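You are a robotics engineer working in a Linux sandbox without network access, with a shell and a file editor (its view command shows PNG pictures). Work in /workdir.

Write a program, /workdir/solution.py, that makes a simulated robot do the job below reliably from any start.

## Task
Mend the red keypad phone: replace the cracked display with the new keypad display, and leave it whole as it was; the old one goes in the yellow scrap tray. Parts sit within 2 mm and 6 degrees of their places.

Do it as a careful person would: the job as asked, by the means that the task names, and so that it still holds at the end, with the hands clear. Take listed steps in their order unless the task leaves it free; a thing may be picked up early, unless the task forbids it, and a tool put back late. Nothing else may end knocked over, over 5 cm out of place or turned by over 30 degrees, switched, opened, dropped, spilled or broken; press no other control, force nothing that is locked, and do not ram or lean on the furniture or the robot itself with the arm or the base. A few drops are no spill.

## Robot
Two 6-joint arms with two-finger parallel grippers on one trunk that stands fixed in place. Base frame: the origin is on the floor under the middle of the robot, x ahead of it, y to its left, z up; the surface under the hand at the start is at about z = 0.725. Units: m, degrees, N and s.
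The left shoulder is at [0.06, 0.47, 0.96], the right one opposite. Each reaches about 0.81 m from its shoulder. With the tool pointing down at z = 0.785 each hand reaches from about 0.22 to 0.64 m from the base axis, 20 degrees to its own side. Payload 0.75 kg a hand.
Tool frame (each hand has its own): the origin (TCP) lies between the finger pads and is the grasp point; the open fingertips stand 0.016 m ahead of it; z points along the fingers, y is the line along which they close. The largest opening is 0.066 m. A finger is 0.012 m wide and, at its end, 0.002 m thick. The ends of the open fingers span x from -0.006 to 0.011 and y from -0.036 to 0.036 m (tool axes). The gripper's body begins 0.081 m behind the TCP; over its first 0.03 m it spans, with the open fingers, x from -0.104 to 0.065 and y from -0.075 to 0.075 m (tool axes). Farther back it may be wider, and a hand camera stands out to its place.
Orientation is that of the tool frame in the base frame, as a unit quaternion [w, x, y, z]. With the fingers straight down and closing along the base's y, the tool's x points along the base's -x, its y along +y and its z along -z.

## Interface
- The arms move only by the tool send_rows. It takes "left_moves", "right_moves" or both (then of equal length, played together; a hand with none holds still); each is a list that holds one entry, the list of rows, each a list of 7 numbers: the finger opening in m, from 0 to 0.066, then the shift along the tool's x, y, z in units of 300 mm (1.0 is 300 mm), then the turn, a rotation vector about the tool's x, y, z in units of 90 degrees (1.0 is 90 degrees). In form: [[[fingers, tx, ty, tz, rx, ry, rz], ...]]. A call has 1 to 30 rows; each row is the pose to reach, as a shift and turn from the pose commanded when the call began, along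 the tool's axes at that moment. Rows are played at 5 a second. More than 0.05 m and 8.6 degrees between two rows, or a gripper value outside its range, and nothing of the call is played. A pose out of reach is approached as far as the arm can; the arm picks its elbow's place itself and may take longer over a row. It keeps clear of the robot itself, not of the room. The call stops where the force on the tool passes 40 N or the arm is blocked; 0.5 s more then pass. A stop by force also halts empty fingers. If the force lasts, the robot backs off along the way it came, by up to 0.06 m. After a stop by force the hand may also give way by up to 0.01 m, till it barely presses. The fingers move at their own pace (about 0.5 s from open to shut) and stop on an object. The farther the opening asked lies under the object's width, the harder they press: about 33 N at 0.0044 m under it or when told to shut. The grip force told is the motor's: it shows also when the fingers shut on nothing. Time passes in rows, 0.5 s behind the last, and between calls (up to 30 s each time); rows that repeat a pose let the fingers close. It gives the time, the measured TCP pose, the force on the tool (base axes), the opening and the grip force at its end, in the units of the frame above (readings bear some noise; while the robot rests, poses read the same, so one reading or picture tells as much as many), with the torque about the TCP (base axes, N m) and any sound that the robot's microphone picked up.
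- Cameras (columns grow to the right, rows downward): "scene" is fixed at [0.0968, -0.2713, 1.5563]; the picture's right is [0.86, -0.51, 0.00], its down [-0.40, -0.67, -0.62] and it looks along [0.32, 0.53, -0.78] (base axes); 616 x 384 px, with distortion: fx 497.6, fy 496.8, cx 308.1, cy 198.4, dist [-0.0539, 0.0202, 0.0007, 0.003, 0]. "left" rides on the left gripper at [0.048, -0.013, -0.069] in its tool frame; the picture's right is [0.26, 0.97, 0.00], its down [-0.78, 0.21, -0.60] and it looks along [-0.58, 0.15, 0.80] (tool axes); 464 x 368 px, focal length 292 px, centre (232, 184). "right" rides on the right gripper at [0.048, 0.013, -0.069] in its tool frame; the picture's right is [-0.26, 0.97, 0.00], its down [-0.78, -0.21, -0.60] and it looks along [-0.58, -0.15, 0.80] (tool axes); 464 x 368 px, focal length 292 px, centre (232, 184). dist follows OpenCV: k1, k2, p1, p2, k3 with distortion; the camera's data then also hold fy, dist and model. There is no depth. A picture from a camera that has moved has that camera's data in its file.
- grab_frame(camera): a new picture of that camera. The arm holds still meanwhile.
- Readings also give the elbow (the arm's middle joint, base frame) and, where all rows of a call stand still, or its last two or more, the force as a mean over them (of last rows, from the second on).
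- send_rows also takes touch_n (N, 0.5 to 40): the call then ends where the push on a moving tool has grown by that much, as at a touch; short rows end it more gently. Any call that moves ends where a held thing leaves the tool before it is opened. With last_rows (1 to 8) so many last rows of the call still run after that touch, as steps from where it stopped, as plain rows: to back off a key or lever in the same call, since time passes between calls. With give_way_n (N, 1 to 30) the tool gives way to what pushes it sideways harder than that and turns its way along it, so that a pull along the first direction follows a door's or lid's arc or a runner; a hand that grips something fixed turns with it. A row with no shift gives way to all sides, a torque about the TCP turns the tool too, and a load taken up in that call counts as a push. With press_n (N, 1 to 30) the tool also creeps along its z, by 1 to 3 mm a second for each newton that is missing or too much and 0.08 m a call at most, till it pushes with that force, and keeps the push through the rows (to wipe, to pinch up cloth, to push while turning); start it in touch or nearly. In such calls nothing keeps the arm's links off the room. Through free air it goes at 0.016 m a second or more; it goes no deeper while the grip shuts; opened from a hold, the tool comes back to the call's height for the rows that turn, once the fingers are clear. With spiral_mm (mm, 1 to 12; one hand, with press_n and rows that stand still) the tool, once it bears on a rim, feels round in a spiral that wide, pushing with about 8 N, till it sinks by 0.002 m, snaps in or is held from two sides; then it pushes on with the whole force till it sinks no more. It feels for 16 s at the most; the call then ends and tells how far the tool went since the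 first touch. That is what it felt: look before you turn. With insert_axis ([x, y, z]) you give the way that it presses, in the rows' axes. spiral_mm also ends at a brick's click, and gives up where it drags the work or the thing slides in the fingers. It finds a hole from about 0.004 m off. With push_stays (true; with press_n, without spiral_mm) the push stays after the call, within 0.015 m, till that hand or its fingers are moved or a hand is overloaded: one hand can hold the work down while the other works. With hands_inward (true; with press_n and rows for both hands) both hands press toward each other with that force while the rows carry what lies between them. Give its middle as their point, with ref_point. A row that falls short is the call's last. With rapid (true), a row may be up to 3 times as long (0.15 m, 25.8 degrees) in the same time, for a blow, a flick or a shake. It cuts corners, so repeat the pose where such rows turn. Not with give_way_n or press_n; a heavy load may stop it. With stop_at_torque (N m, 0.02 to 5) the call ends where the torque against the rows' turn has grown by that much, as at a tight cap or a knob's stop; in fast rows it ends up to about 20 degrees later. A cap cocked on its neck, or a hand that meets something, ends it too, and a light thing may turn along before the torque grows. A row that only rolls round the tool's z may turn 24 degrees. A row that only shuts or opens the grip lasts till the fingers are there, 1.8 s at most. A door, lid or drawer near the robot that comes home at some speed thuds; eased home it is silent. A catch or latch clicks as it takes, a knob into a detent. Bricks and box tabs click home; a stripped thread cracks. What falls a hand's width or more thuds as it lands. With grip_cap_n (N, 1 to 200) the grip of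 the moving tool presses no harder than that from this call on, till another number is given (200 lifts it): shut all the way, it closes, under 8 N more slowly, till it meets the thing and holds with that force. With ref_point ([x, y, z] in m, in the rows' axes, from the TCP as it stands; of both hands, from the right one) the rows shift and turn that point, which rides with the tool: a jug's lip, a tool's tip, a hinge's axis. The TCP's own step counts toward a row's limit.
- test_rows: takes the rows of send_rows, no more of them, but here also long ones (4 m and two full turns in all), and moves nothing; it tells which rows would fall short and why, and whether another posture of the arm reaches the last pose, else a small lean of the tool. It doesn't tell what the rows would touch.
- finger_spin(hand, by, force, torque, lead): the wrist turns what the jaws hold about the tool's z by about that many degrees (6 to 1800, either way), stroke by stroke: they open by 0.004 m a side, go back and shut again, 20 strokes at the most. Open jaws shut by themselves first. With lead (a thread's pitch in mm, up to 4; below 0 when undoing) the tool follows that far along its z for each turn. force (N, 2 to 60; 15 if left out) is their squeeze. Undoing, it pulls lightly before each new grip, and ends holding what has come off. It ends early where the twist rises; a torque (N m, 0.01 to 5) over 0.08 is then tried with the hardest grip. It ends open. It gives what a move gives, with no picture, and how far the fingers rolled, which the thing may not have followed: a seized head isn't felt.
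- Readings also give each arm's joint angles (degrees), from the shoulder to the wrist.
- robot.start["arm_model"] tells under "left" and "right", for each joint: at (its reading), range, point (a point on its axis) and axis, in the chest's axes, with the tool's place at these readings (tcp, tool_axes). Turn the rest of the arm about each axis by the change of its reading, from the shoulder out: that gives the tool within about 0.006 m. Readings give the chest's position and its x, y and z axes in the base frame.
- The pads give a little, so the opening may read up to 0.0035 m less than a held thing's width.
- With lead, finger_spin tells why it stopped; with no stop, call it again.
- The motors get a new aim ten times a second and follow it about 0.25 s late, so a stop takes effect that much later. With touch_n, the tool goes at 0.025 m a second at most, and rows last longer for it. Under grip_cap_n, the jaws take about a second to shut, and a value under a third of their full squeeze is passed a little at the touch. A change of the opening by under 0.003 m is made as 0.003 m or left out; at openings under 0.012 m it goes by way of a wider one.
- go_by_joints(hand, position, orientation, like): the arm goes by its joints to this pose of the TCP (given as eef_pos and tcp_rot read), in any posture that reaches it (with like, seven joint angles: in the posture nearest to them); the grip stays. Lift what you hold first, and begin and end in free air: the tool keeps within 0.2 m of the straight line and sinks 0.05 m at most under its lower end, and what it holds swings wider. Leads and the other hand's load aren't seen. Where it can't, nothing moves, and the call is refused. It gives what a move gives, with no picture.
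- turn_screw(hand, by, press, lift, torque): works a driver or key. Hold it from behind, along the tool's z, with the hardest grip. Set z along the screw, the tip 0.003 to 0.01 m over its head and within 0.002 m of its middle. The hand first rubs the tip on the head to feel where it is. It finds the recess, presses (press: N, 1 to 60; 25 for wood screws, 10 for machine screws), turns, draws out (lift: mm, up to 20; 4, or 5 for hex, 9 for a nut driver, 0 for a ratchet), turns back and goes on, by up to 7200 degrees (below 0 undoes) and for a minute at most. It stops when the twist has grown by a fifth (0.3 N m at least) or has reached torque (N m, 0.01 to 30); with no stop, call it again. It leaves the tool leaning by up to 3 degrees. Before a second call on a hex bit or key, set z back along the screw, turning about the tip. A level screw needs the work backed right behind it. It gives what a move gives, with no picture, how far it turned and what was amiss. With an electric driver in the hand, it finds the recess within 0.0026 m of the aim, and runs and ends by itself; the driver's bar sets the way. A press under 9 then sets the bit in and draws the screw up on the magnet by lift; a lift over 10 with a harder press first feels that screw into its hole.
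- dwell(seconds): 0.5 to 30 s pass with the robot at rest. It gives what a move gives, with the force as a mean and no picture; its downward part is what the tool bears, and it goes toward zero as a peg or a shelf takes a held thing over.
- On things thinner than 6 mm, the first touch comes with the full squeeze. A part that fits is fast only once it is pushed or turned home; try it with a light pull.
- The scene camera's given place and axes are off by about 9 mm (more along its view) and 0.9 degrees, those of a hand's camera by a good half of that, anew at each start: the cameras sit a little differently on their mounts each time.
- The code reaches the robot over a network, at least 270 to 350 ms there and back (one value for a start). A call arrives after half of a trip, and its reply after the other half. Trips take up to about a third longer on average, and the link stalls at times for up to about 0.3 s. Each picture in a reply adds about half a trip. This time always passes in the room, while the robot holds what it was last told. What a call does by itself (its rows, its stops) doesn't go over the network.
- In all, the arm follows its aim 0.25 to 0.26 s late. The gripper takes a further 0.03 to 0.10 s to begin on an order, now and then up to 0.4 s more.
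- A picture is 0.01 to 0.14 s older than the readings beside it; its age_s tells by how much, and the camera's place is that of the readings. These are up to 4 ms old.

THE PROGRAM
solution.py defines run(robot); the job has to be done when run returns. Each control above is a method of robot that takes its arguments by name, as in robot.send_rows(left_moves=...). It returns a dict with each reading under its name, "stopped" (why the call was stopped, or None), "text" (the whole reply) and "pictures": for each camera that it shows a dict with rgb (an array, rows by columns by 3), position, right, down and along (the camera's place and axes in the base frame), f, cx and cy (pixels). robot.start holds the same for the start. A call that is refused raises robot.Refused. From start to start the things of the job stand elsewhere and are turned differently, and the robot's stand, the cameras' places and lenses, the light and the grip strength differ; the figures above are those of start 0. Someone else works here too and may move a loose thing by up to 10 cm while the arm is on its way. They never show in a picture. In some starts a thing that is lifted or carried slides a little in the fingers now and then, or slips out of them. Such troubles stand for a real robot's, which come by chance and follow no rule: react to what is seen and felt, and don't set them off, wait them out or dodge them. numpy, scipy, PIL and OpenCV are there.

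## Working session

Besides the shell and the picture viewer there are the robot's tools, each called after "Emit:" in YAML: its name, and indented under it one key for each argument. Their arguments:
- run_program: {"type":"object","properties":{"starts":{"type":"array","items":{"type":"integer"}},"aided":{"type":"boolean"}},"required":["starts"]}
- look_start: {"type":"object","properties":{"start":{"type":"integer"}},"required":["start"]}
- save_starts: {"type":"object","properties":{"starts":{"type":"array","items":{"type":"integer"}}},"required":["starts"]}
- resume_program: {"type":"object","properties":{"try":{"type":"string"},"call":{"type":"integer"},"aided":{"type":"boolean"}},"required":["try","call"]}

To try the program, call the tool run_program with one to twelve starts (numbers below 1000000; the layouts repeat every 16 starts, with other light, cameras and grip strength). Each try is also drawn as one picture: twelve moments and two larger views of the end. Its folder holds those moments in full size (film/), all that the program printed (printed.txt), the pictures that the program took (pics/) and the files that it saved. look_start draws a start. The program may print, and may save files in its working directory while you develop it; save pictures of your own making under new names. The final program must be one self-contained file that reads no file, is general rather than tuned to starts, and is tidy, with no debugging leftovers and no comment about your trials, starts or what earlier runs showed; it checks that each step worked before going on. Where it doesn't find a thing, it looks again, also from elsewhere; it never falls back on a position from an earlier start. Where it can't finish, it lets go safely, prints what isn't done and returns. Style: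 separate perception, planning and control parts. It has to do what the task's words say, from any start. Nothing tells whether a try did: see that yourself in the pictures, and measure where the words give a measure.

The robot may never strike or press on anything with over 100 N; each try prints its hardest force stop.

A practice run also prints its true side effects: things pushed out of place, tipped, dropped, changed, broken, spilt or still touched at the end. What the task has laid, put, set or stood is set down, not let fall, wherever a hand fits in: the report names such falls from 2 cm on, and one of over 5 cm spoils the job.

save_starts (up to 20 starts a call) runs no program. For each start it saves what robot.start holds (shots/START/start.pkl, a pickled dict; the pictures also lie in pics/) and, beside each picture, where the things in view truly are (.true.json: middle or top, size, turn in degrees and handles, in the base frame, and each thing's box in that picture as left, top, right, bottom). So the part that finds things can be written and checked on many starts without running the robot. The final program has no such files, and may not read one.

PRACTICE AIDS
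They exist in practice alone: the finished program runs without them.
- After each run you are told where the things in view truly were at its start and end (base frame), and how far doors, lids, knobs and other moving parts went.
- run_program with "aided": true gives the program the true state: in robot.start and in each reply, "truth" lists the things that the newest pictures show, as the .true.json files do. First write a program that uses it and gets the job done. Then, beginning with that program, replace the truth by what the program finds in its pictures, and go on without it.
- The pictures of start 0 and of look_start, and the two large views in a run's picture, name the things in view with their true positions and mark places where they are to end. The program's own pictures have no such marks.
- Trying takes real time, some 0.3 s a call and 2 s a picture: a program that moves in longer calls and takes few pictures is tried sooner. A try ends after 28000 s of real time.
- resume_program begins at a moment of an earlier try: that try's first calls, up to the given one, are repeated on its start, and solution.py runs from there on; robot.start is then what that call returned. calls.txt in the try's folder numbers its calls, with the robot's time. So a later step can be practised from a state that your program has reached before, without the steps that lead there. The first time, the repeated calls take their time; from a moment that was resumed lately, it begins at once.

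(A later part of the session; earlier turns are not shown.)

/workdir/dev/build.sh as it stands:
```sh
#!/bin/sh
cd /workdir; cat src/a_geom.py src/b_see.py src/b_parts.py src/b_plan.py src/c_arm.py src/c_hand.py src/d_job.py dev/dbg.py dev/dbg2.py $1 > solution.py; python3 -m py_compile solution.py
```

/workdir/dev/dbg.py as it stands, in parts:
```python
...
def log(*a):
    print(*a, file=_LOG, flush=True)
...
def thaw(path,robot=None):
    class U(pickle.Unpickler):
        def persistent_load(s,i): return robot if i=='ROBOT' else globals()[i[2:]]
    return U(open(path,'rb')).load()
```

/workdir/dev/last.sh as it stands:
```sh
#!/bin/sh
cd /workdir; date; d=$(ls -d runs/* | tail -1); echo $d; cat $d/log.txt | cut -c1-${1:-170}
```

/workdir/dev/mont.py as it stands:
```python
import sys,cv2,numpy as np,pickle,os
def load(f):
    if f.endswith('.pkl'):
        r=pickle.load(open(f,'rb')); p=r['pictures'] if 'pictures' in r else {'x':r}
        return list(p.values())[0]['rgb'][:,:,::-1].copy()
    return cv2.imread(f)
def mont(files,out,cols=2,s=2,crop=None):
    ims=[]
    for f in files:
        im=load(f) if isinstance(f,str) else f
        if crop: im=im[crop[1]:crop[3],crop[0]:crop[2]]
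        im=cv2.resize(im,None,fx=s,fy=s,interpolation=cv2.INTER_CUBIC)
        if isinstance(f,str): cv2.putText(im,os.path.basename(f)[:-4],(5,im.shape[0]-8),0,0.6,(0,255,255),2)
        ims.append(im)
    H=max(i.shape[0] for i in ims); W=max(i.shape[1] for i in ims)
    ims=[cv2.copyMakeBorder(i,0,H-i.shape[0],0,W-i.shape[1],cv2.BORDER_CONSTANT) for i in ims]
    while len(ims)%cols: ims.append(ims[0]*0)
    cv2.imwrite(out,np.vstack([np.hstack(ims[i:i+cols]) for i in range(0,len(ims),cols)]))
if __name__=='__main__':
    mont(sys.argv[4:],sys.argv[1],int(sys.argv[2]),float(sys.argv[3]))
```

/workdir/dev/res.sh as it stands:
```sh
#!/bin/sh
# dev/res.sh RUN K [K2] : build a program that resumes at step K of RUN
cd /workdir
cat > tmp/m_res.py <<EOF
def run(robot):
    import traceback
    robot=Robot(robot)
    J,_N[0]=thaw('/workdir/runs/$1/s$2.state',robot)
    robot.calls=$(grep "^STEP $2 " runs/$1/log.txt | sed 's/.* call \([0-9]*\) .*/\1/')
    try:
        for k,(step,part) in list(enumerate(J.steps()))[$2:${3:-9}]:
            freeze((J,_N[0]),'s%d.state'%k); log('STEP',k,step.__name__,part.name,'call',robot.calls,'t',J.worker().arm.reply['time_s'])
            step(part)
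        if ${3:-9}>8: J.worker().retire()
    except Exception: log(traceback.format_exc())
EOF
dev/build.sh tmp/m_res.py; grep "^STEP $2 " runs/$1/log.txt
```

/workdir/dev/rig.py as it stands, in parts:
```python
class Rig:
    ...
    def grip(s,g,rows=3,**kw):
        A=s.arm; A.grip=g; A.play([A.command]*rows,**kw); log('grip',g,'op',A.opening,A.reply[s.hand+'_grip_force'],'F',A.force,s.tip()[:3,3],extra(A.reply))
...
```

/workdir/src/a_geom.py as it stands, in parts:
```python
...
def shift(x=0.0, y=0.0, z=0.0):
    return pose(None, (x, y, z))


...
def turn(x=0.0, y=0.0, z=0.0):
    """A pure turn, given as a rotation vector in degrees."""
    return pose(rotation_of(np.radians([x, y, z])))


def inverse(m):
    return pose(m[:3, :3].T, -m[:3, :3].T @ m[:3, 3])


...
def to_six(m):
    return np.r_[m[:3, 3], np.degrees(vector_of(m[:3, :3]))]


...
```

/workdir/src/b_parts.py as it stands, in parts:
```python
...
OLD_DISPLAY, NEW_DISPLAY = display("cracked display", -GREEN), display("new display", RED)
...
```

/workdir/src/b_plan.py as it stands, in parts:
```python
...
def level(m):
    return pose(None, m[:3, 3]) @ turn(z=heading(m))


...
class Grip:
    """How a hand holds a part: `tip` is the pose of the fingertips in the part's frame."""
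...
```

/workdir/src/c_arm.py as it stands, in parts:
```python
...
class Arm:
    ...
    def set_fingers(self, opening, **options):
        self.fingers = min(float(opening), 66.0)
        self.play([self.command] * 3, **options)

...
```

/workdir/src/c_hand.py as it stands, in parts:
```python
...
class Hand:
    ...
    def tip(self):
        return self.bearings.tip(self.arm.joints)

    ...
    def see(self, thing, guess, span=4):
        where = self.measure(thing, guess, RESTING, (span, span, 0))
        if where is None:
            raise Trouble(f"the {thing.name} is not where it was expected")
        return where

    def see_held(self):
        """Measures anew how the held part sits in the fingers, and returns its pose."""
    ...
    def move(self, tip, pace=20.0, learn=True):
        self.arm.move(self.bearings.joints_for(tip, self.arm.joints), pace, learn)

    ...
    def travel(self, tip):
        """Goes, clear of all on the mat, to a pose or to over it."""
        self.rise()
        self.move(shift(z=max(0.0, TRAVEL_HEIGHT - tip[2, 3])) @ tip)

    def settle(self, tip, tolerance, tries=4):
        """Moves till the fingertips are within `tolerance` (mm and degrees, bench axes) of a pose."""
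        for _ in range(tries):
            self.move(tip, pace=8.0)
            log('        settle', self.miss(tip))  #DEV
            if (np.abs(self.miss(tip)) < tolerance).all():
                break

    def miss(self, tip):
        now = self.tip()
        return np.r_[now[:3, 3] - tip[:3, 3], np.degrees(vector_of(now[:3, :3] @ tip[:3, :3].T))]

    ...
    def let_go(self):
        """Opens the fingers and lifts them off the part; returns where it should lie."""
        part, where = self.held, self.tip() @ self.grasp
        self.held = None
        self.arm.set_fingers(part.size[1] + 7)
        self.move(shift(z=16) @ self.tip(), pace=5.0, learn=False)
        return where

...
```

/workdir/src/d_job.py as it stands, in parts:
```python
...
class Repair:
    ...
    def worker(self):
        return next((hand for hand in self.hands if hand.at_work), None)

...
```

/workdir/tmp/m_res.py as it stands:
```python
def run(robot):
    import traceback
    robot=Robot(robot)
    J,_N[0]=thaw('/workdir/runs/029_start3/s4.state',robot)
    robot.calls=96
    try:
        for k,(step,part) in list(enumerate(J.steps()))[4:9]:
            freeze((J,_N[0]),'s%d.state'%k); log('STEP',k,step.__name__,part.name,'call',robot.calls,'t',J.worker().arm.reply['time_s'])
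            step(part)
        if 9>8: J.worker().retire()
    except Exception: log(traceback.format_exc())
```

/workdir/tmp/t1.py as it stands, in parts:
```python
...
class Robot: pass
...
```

View /workdir/runs/030_start3/film.png

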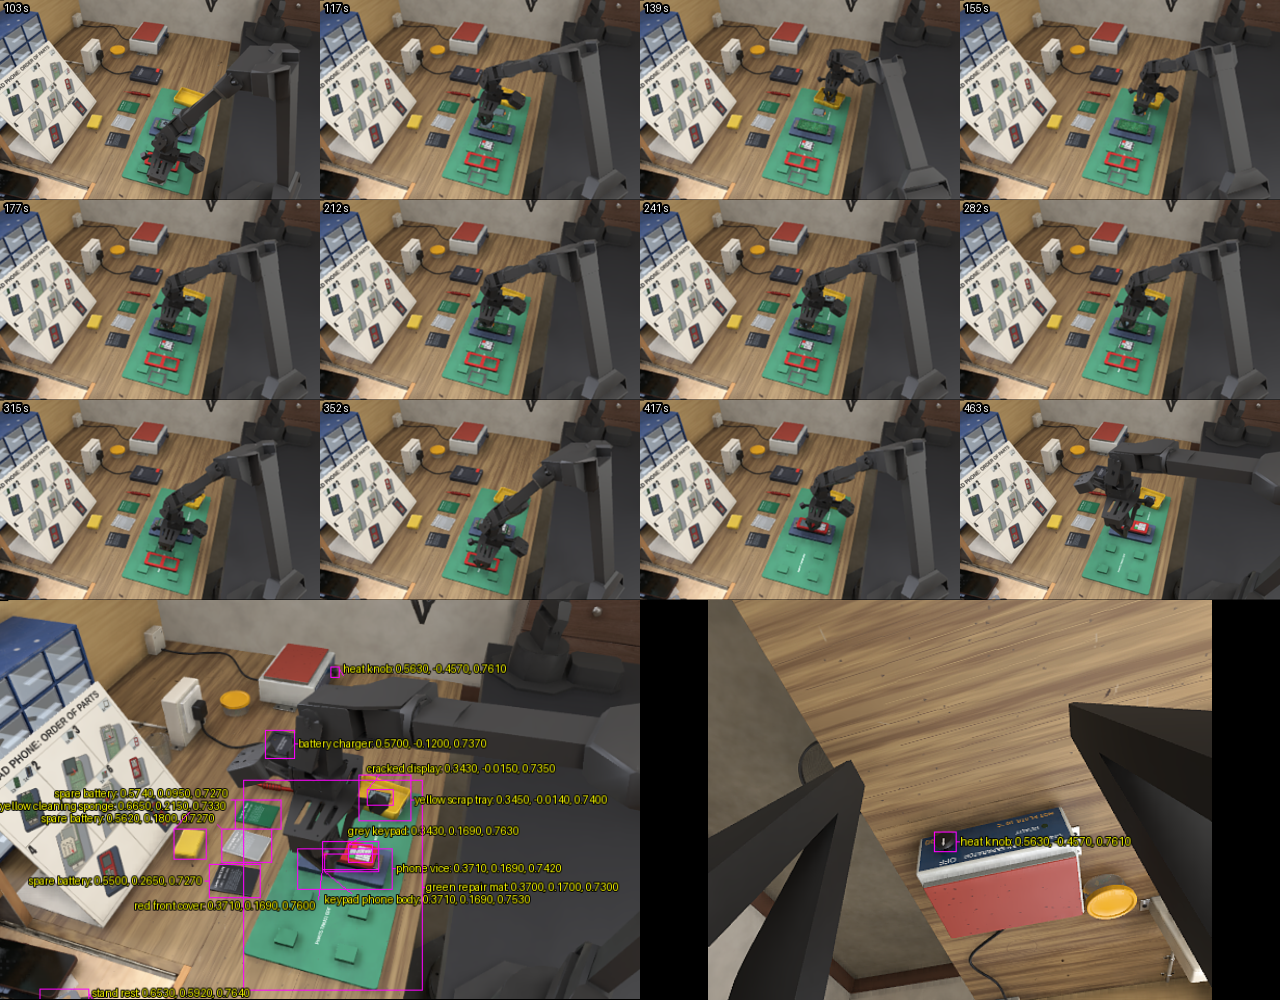

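```bash
cd /workdir
d=runs/030_start3; python3 dev/mont.py tmp/a.png 3 0.6 $d/v032.jpg $d/v033.jpg $d/v054.jpg $d/v058.jpg $d/v065.jpg $d/v067.jpg $d/v078.jpg $d/v105.jpg $d/v106.jpg
```

```text
(no output)
```

View /workdir/tmp/a.png

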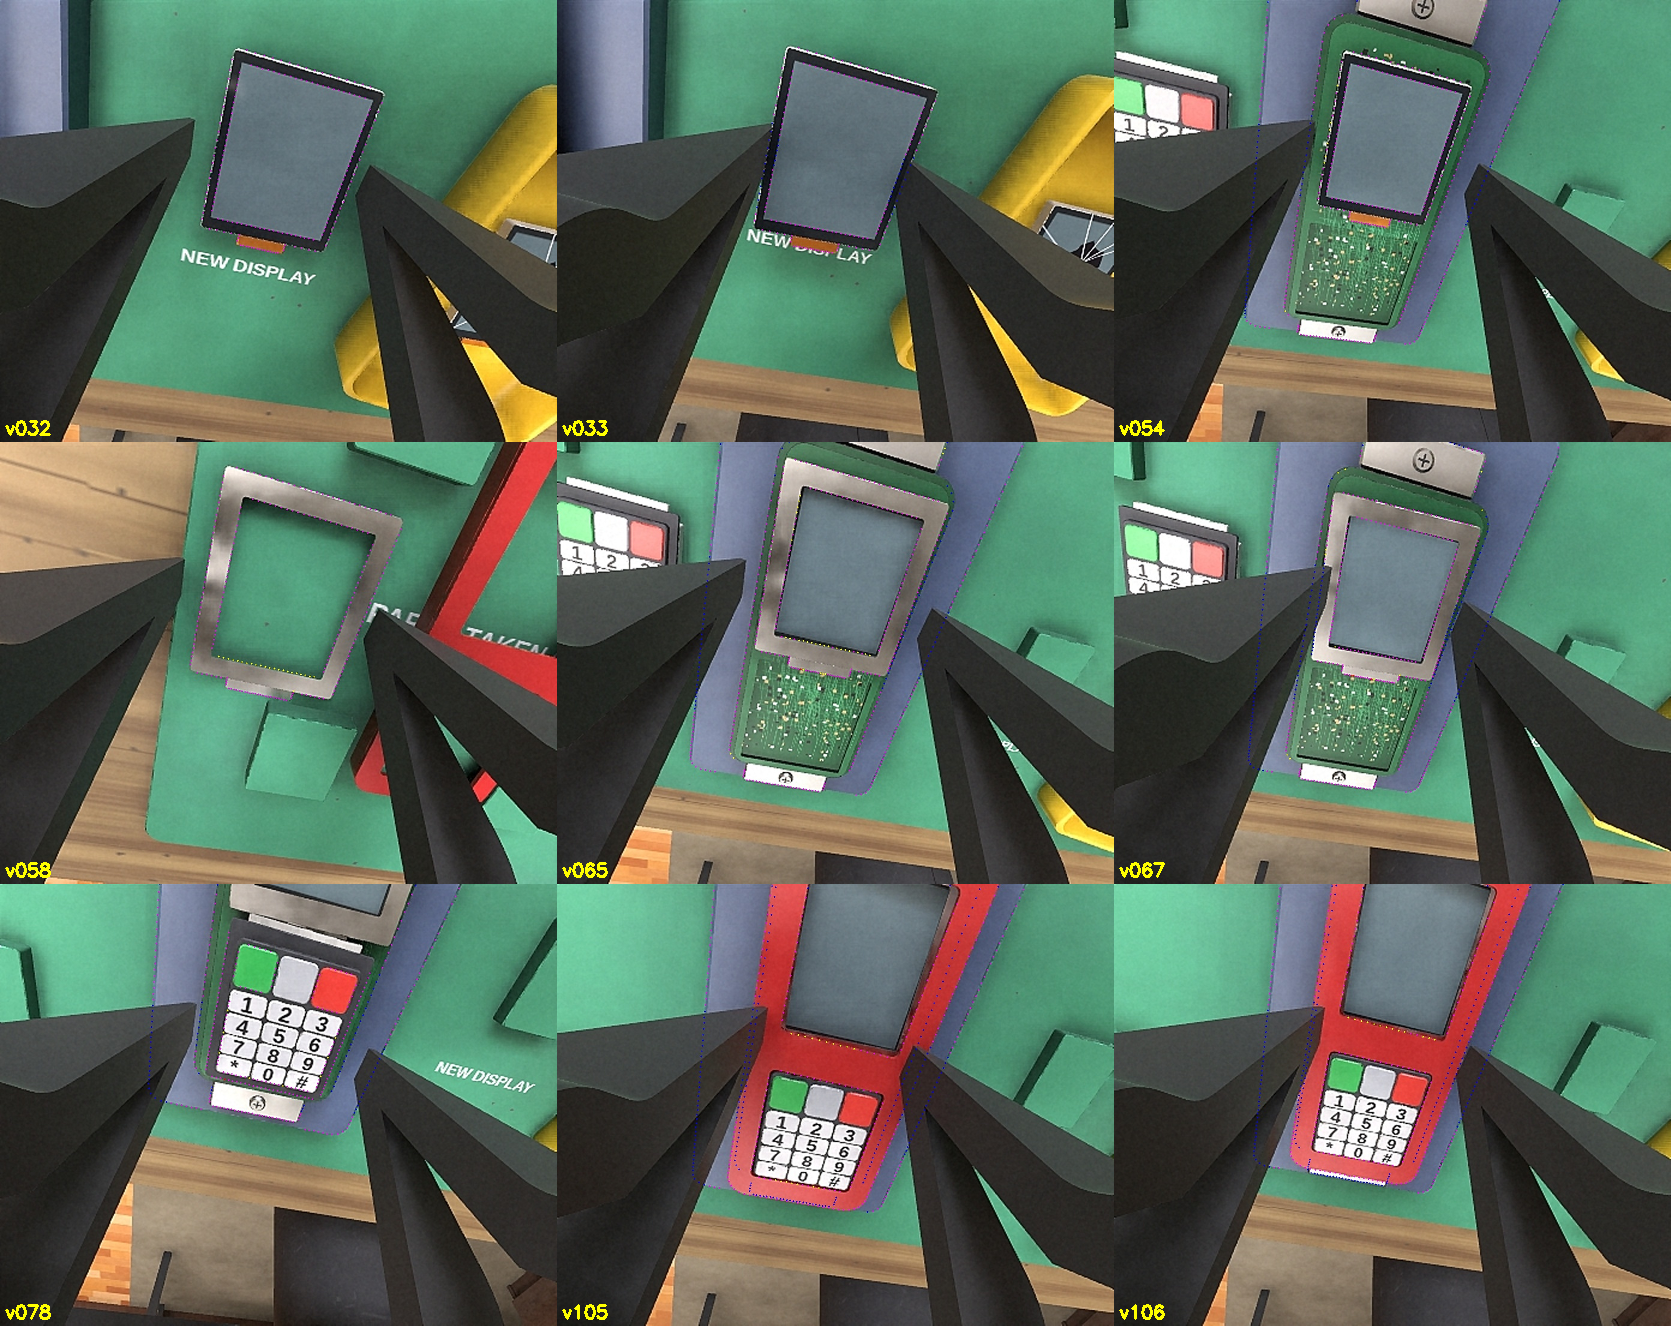

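```bash
cd /workdir; cat > dev/m2.py <<'E'
def run(robot):
    import traceback
    robot=Robot(robot)
    J,_N[0]=thaw('/workdir/runs/029_start3/s4.state',robot)
    h=J.worker(); part=NEW_DISPLAY; where=J.places[part]
    try:
        for foot,caps,gap,lean in ((1.9,(25,),9,9),(2.6,(25,),9,9),(2.6,(6,25),9,9),(1.9,(6,25),9,9),(2.6,(25,),9,3),(2.6,(25,),4,9),(2.9,(25,),9,9)):
            log('=== foot',foot,caps,gap,lean)
            part.foot=foot; grip=Grip(h,part,lean,0)
            target=lambda: level(where)@grip.tip
            h.arm.fingers=36+9
            h.travel(shift(z=20)@target()); h.move(shift(z=7)@target()); where=h.see(part,where,9)
            h.arm.fingers=36+gap
            h.settle(target(),(1.8,1.0,0.4,0.6,1.2,0.7),6); where=h.see(part,where)
            h.held,h.grasp=part,inverse(h.tip())@where
            log('  before',to_six(inverse(h.grasp)@turn(x=180)),h.miss(target()))
            for c in caps:
                h.arm.set_fingers(0,grip_cap_n=c); log('  closed',h.miss(target()),h.arm.opening,h.arm.reply['left_grip_force']); h.see_held()
            h.move(shift(z=8)@h.tip(),pace=3.0,learn=False); h.see_held()
            h.move(shift(-1,-95,8.3)@inverse(h.grasp),pace=3.0,learn=False)
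            where=h.let_go()
    except Exception: log(traceback.format_exc())
E
dev/build.sh dev/m2.py
```

```text
(no output)
```

Emit:
resume_program:
  try: "029_start3"
  call: 96
  aided: true

```text
start 3: the program ran to its end; ended at 293 s after 110 calls; force stops 0; side effects: none; picture: runs/031_start3/film.png
truly, at the start (base frame, m): new keypad display middle [0.367, 0.075, 0.738], turned -90.0 degrees; grey keypad middle [0.342, 0.17, 0.763], turned -90.0 degrees; keypad phone body middle [0.37, 0.17, 0.753], turned -90.0 degrees; steel display bezel middle [0.391, 0.17, 0.76], turned -90.0 degrees; red front cover middle [0.37, 0.17, 0.76], turned -90.0 degrees; cracked display middle [0.391, 0.17, 0.758], turned -90.0 degrees; scrap top [0.345, -0.014, 0.733], turned -102.0 degrees; yellow scrap tray middle [0.345, -0.014, 0.74], turned -102.0 degrees; phone vice middle [0.37, 0.17, 0.742], turned -90.0 degrees; green repair mat middle [0.37, 0.17, 0.73], turned -90.0 degrees; spare battery middle [0.55, 0.265, 0.727], turned -84.0 degrees; charger switch middle [0.525, -0.15, 0.747], turned to -12.0 degrees (shut -12.0, open 12.0); red screwdriver middle [0.57, 0.013, 0.732], turned -86.0 degrees; stand rest middle [0.653, 0.592, 0.764], turned to 0.0 degrees (shut -15.0, open 30.0); battery charger middle [0.57, -0.12, 0.737], turned -90.0 degrees; spare battery middle [0.562, 0.18, 0.727], turned -93.0 degrees
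truly, at the end (base frame, m): new keypad display middle [0.369, 0.074, 0.738], turned -90.0 degrees; white key board middle [0.373, 0.243, 0.732], turned -90.0 degrees; grey keypad middle [0.372, 0.243, 0.736], turned -90.0 degrees; keypad phone body middle [0.37, 0.17, 0.753], turned -90.0 degrees; steel display bezel middle [0.366, 0.372, 0.731], turned -90.0 degrees; red front cover middle [0.369, 0.312, 0.733], turned -90.0 degrees; cracked display middle [0.343, -0.015, 0.735], turned -90.0 degrees; yellow scrap tray middle [0.345, -0.014, 0.74], turned -102.0 degrees; phone vice middle [0.37, 0.17, 0.742], turned -90.0 degrees; green repair mat middle [0.37, 0.17, 0.73], turned -90.0 degrees; red screwdriver middle [0.57, 0.013, 0.732], turned -86.0 degrees; spare battery middle [0.574, 0.095, 0.727], turned -88.0 degrees; spare battery middle [0.562, 0.18, 0.727], turned -93.0 degrees; spare battery middle [0.55, 0.265, 0.727], turned -84.0 degrees; charger switch middle [0.525, -0.15, 0.747], turned to -12.0 degrees (shut -12.0, open 12.0); battery charger middle [0.57, -0.12, 0.737], turned -90.0 degrees
truly, parts that move: charger switch turns from -12 (shut) to 12 (open) degrees: -12 at the start, -12 to -12 on the way, -12 at the end; stand rest turns from -15 (shut) to 30 (open) degrees: 0 at the start, 0 to 0 on the way, 0 at the end
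```

```bash
cd /workdir; dev/last.sh | grep -v settle
```

```text
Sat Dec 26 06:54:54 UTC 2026
runs/031_start3
=== foot 1.9 (25,) 9 9
    v029 new dis at [ -0.87 -95.47   8.18  -0.46   0.09   0.01] 1.00 187
    v030 new dis at [ -1.12 -95.13   8.2   -0.4    0.08   0.05] 1.00 187
  before [ 0.92 -0.78  2.93 -0.02 -9.18  0.23] [ 0.92 -0.76  0.28 -0.44 -0.1   0.23]
  closed [0.39 1.07 0.13 0.02 0.03 0.26] 34.9 23.7
    v031 new dis at [ -1.52 -94.34   9.08  -2.67   0.15   0.07] 1.00 149
        grasp [ 0.79  0.19  1.93  2.71 -9.12  0.03] op 34.9 F [-0.8  1.9  0.7]
    v032 new dis at [ -1.72 -94.66  17.07  -3.09   0.19   0.31] 1.00 149
        grasp [ 0.78  0.2   1.93  3.1  -9.05 -0.02] op 34.9 F [ 0.7  0.3 -0.4]
=== foot 2.6 (25,) 9 9
    v033 new dis at [ -1.9  -94.13   8.12  -0.21   0.01   0.18] 1.00 187
    v034 new dis at [ -2.01 -93.76   8.15  -0.36   0.02   0.23] 1.00 187
  before [ 0.06 -0.49  3.05  0.39 -9.11 -0.07] [ 0.06 -0.48 -0.3   0.04 -0.09 -0.03]
  closed [ 0.25 -0.92 -0.22 -0.07 -0.09 -0.16] 34.9 23.8
    v035 new dis at [ -1.86 -95.04   9.5   -4.11   0.02   0.08] 1.00 146
        grasp [ 0.09  0.22  1.8   4.03 -9.11 -0.33] op 34.9 F [ 0.4 -0.3  0. ]
    v036 new dis at [ -2.89 -93.64  16.21  -4.2    0.19   0.24] 1.00 146
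        grasp [ 0.09  0.23  1.82  4.45 -9.04 -0.37] op 34.9 F [-0.1  1.1  0. ]
=== foot 2.6 (6, 25) 9 9
    v037 new dis at [ -2.15 -94.18   8.21  -0.13  -0.07   0.19] 1.00 187
    v038 new dis at [ -2.2  -94.12   7.98  -0.22  -0.     0.14] 1.00 187
  before [-0.45 -0.13  3.41  0.26 -8.86  0.26] [-0.45 -0.11  0.05  0.01  0.14  0.28]
  closed [-0.35 -0.22  0.15  0.01  0.14  0.28] 35.5 6.2
    v039 new dis at [ -2.14 -94.56   8.48  -1.75   0.04   0.15] 1.00 158
        grasp [-0.42  0.13  3.02  1.78 -8.9   0.13] op 35.5 F [-0.4 -0.1 -0.3]
  closed [-0.35 -0.22  0.25  0.01  0.14  0.28] 34.9 23.3
    v040 new dis at [ -2.15 -94.57   8.55  -1.95   0.09   0.15] 1.00 150
        grasp [-0.41  0.14  3.05  1.99 -8.96  0.11] op 34.9 F [ 0.  -0.5  0.4]
    v041 new dis at [ -2.73 -94.71  14.24  -2.1    0.08   0.26] 1.00 150
        grasp [-0.41  0.14  3.04  2.   -8.83  0.11] op 34.9 F [ 0.1 -0.8 -1.8]
=== foot 1.9 (6, 25) 9 9
    v042 new dis at [ -0.95 -94.73   8.23  -0.28  -0.02  -0.19] 1.00 187
    v043 new dis at [ -1.14 -94.42   8.1   -0.31   0.05  -0.12] 1.00 187
  before [ 0.01  0.35  2.51  0.48 -9.01 -0.06] [ 0.02  0.36 -0.15  0.17  0.04 -0.02]
  closed [-0.13  0.79  0.06  0.28  0.16 -0.02] 35.5 6.1
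    v044 new dis at [ -1.28 -93.69   8.42   1.03   0.18  -0.14] 1.00 158
        grasp [ 0.01  0.09  2.39 -0.74 -9.02  0.07] op 35.5 F [-0.5  1.8 -0.2]
  closed [ 0.65 -0.7   0.33 -0.06 -0.08 -0.04] 34.9 23.4
    v045 new dis at [ -0.48 -95.18   8.74   0.87  -0.12  -0.17] 1.00 150
        grasp [-0.    0.09  2.35 -0.92 -8.96  0.08] op 34.9 F [ 1.3 -1.5 -0.1]
    v046 new dis at [  0.47 -94.96  16.84   0.99  -0.39  -0.18] 1.00 150
        grasp [-0.01  0.09  2.35 -1.04 -8.93  0.11] op 34.9 F [ 1.  -0.6 -1.2]
=== foot 2.6 (25,) 9 3
    v047 new dis at [ -1.37 -95.35   8.22  -0.24  -0.03   0.06] 1.00 187
    v048 new dis at [ -1.77 -95.44   8.11  -0.28   0.12   0.14] 1.00 187
  before [ 1.54 -0.01  2.96  0.28 -3.3  -0.1 ] [ 1.55  0.    0.1   0.   -0.18 -0.1 ]
  closed [ 1.7  -0.08  0.1   0.01 -0.3  -0.09] 34.9 24.2
    v049 new dis at [ -1.59 -95.75   8.61  -1.82  -0.     0.09] 1.00 147
        grasp [ 1.51  0.15  2.46  1.82 -3.29 -0.1 ] op 34.9 F [ 0.7 -0.2 -0.3]
    v050 new dis at [ -1.54 -94.43  14.95  -1.61   0.05   0.1 ] 1.00 147
        grasp [ 1.51  0.14  2.46  1.95 -3.22 -0.1 ] op 34.9 F [-0.8  0.4 -0.6]
=== foot 2.6 (25,) 4 9
    v051 new dis at [ -0.56 -95.85   8.2   -0.07  -0.03  -0.29] 1.00 187
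    v052 new dis at [ -0.8  -95.84   8.23  -0.19  -0.04  -0.39] 1.00 175
  before [ 0.95 -0.44  2.74  0.04 -9.16 -0.  ] [ 0.94 -0.43 -0.62 -0.15 -0.19  0.  ]
  closed [ 1.04 -0.33 -0.52 -0.15 -0.19  0.  ] 34.9 24.0
    v053 new dis at [ -0.74 -96.44   9.21  -2.72  -0.02  -0.46] 1.00 148
        grasp [ 0.98  0.18  1.88  2.57 -9.16 -0.14] op 34.9 F [0.1 0.3 0.1]
    v054 new dis at [ -1.68 -95.48  15.92  -2.72   0.15  -0.44] 1.00 147
        grasp [ 0.98  0.18  1.87  2.79 -9.09 -0.16] op 34.9 F [ 0.  -0.4 -1.2]
=== foot 2.9 (25,) 9 9
    v055 new dis at [ -0.38 -94.91   8.3   -0.35  -0.09   0.2 ] 1.00 187
    v056 new dis at [ -2.22 -94.37   7.88  -0.21   0.4    0.16] 1.00 187
  before [ 0.58  0.35  3.75  0.58 -9.12 -0.33] [ 0.6   0.36  0.09  0.39  0.28 -0.28]
  closed [ 2.57 -1.14  0.65 -0.06 -0.21 -0.19] 34.9 23.4
    v057 new dis at [ -0.36 -95.59   8.72   0.43   0.05   0.28] 1.00 150
        grasp [ 0.71  0.1   3.47 -0.52 -9.25 -0.27] op 34.9 F [ 0.6 -1.5  0.1]
    v058 new dis at [  0.48 -96.34  18.41   0.39  -0.31   0.36] 1.00 150
        grasp [ 0.7   0.09  3.45 -0.71 -9.12 -0.24] op 34.9 F [-0.1 -1.1 -0.1]
```

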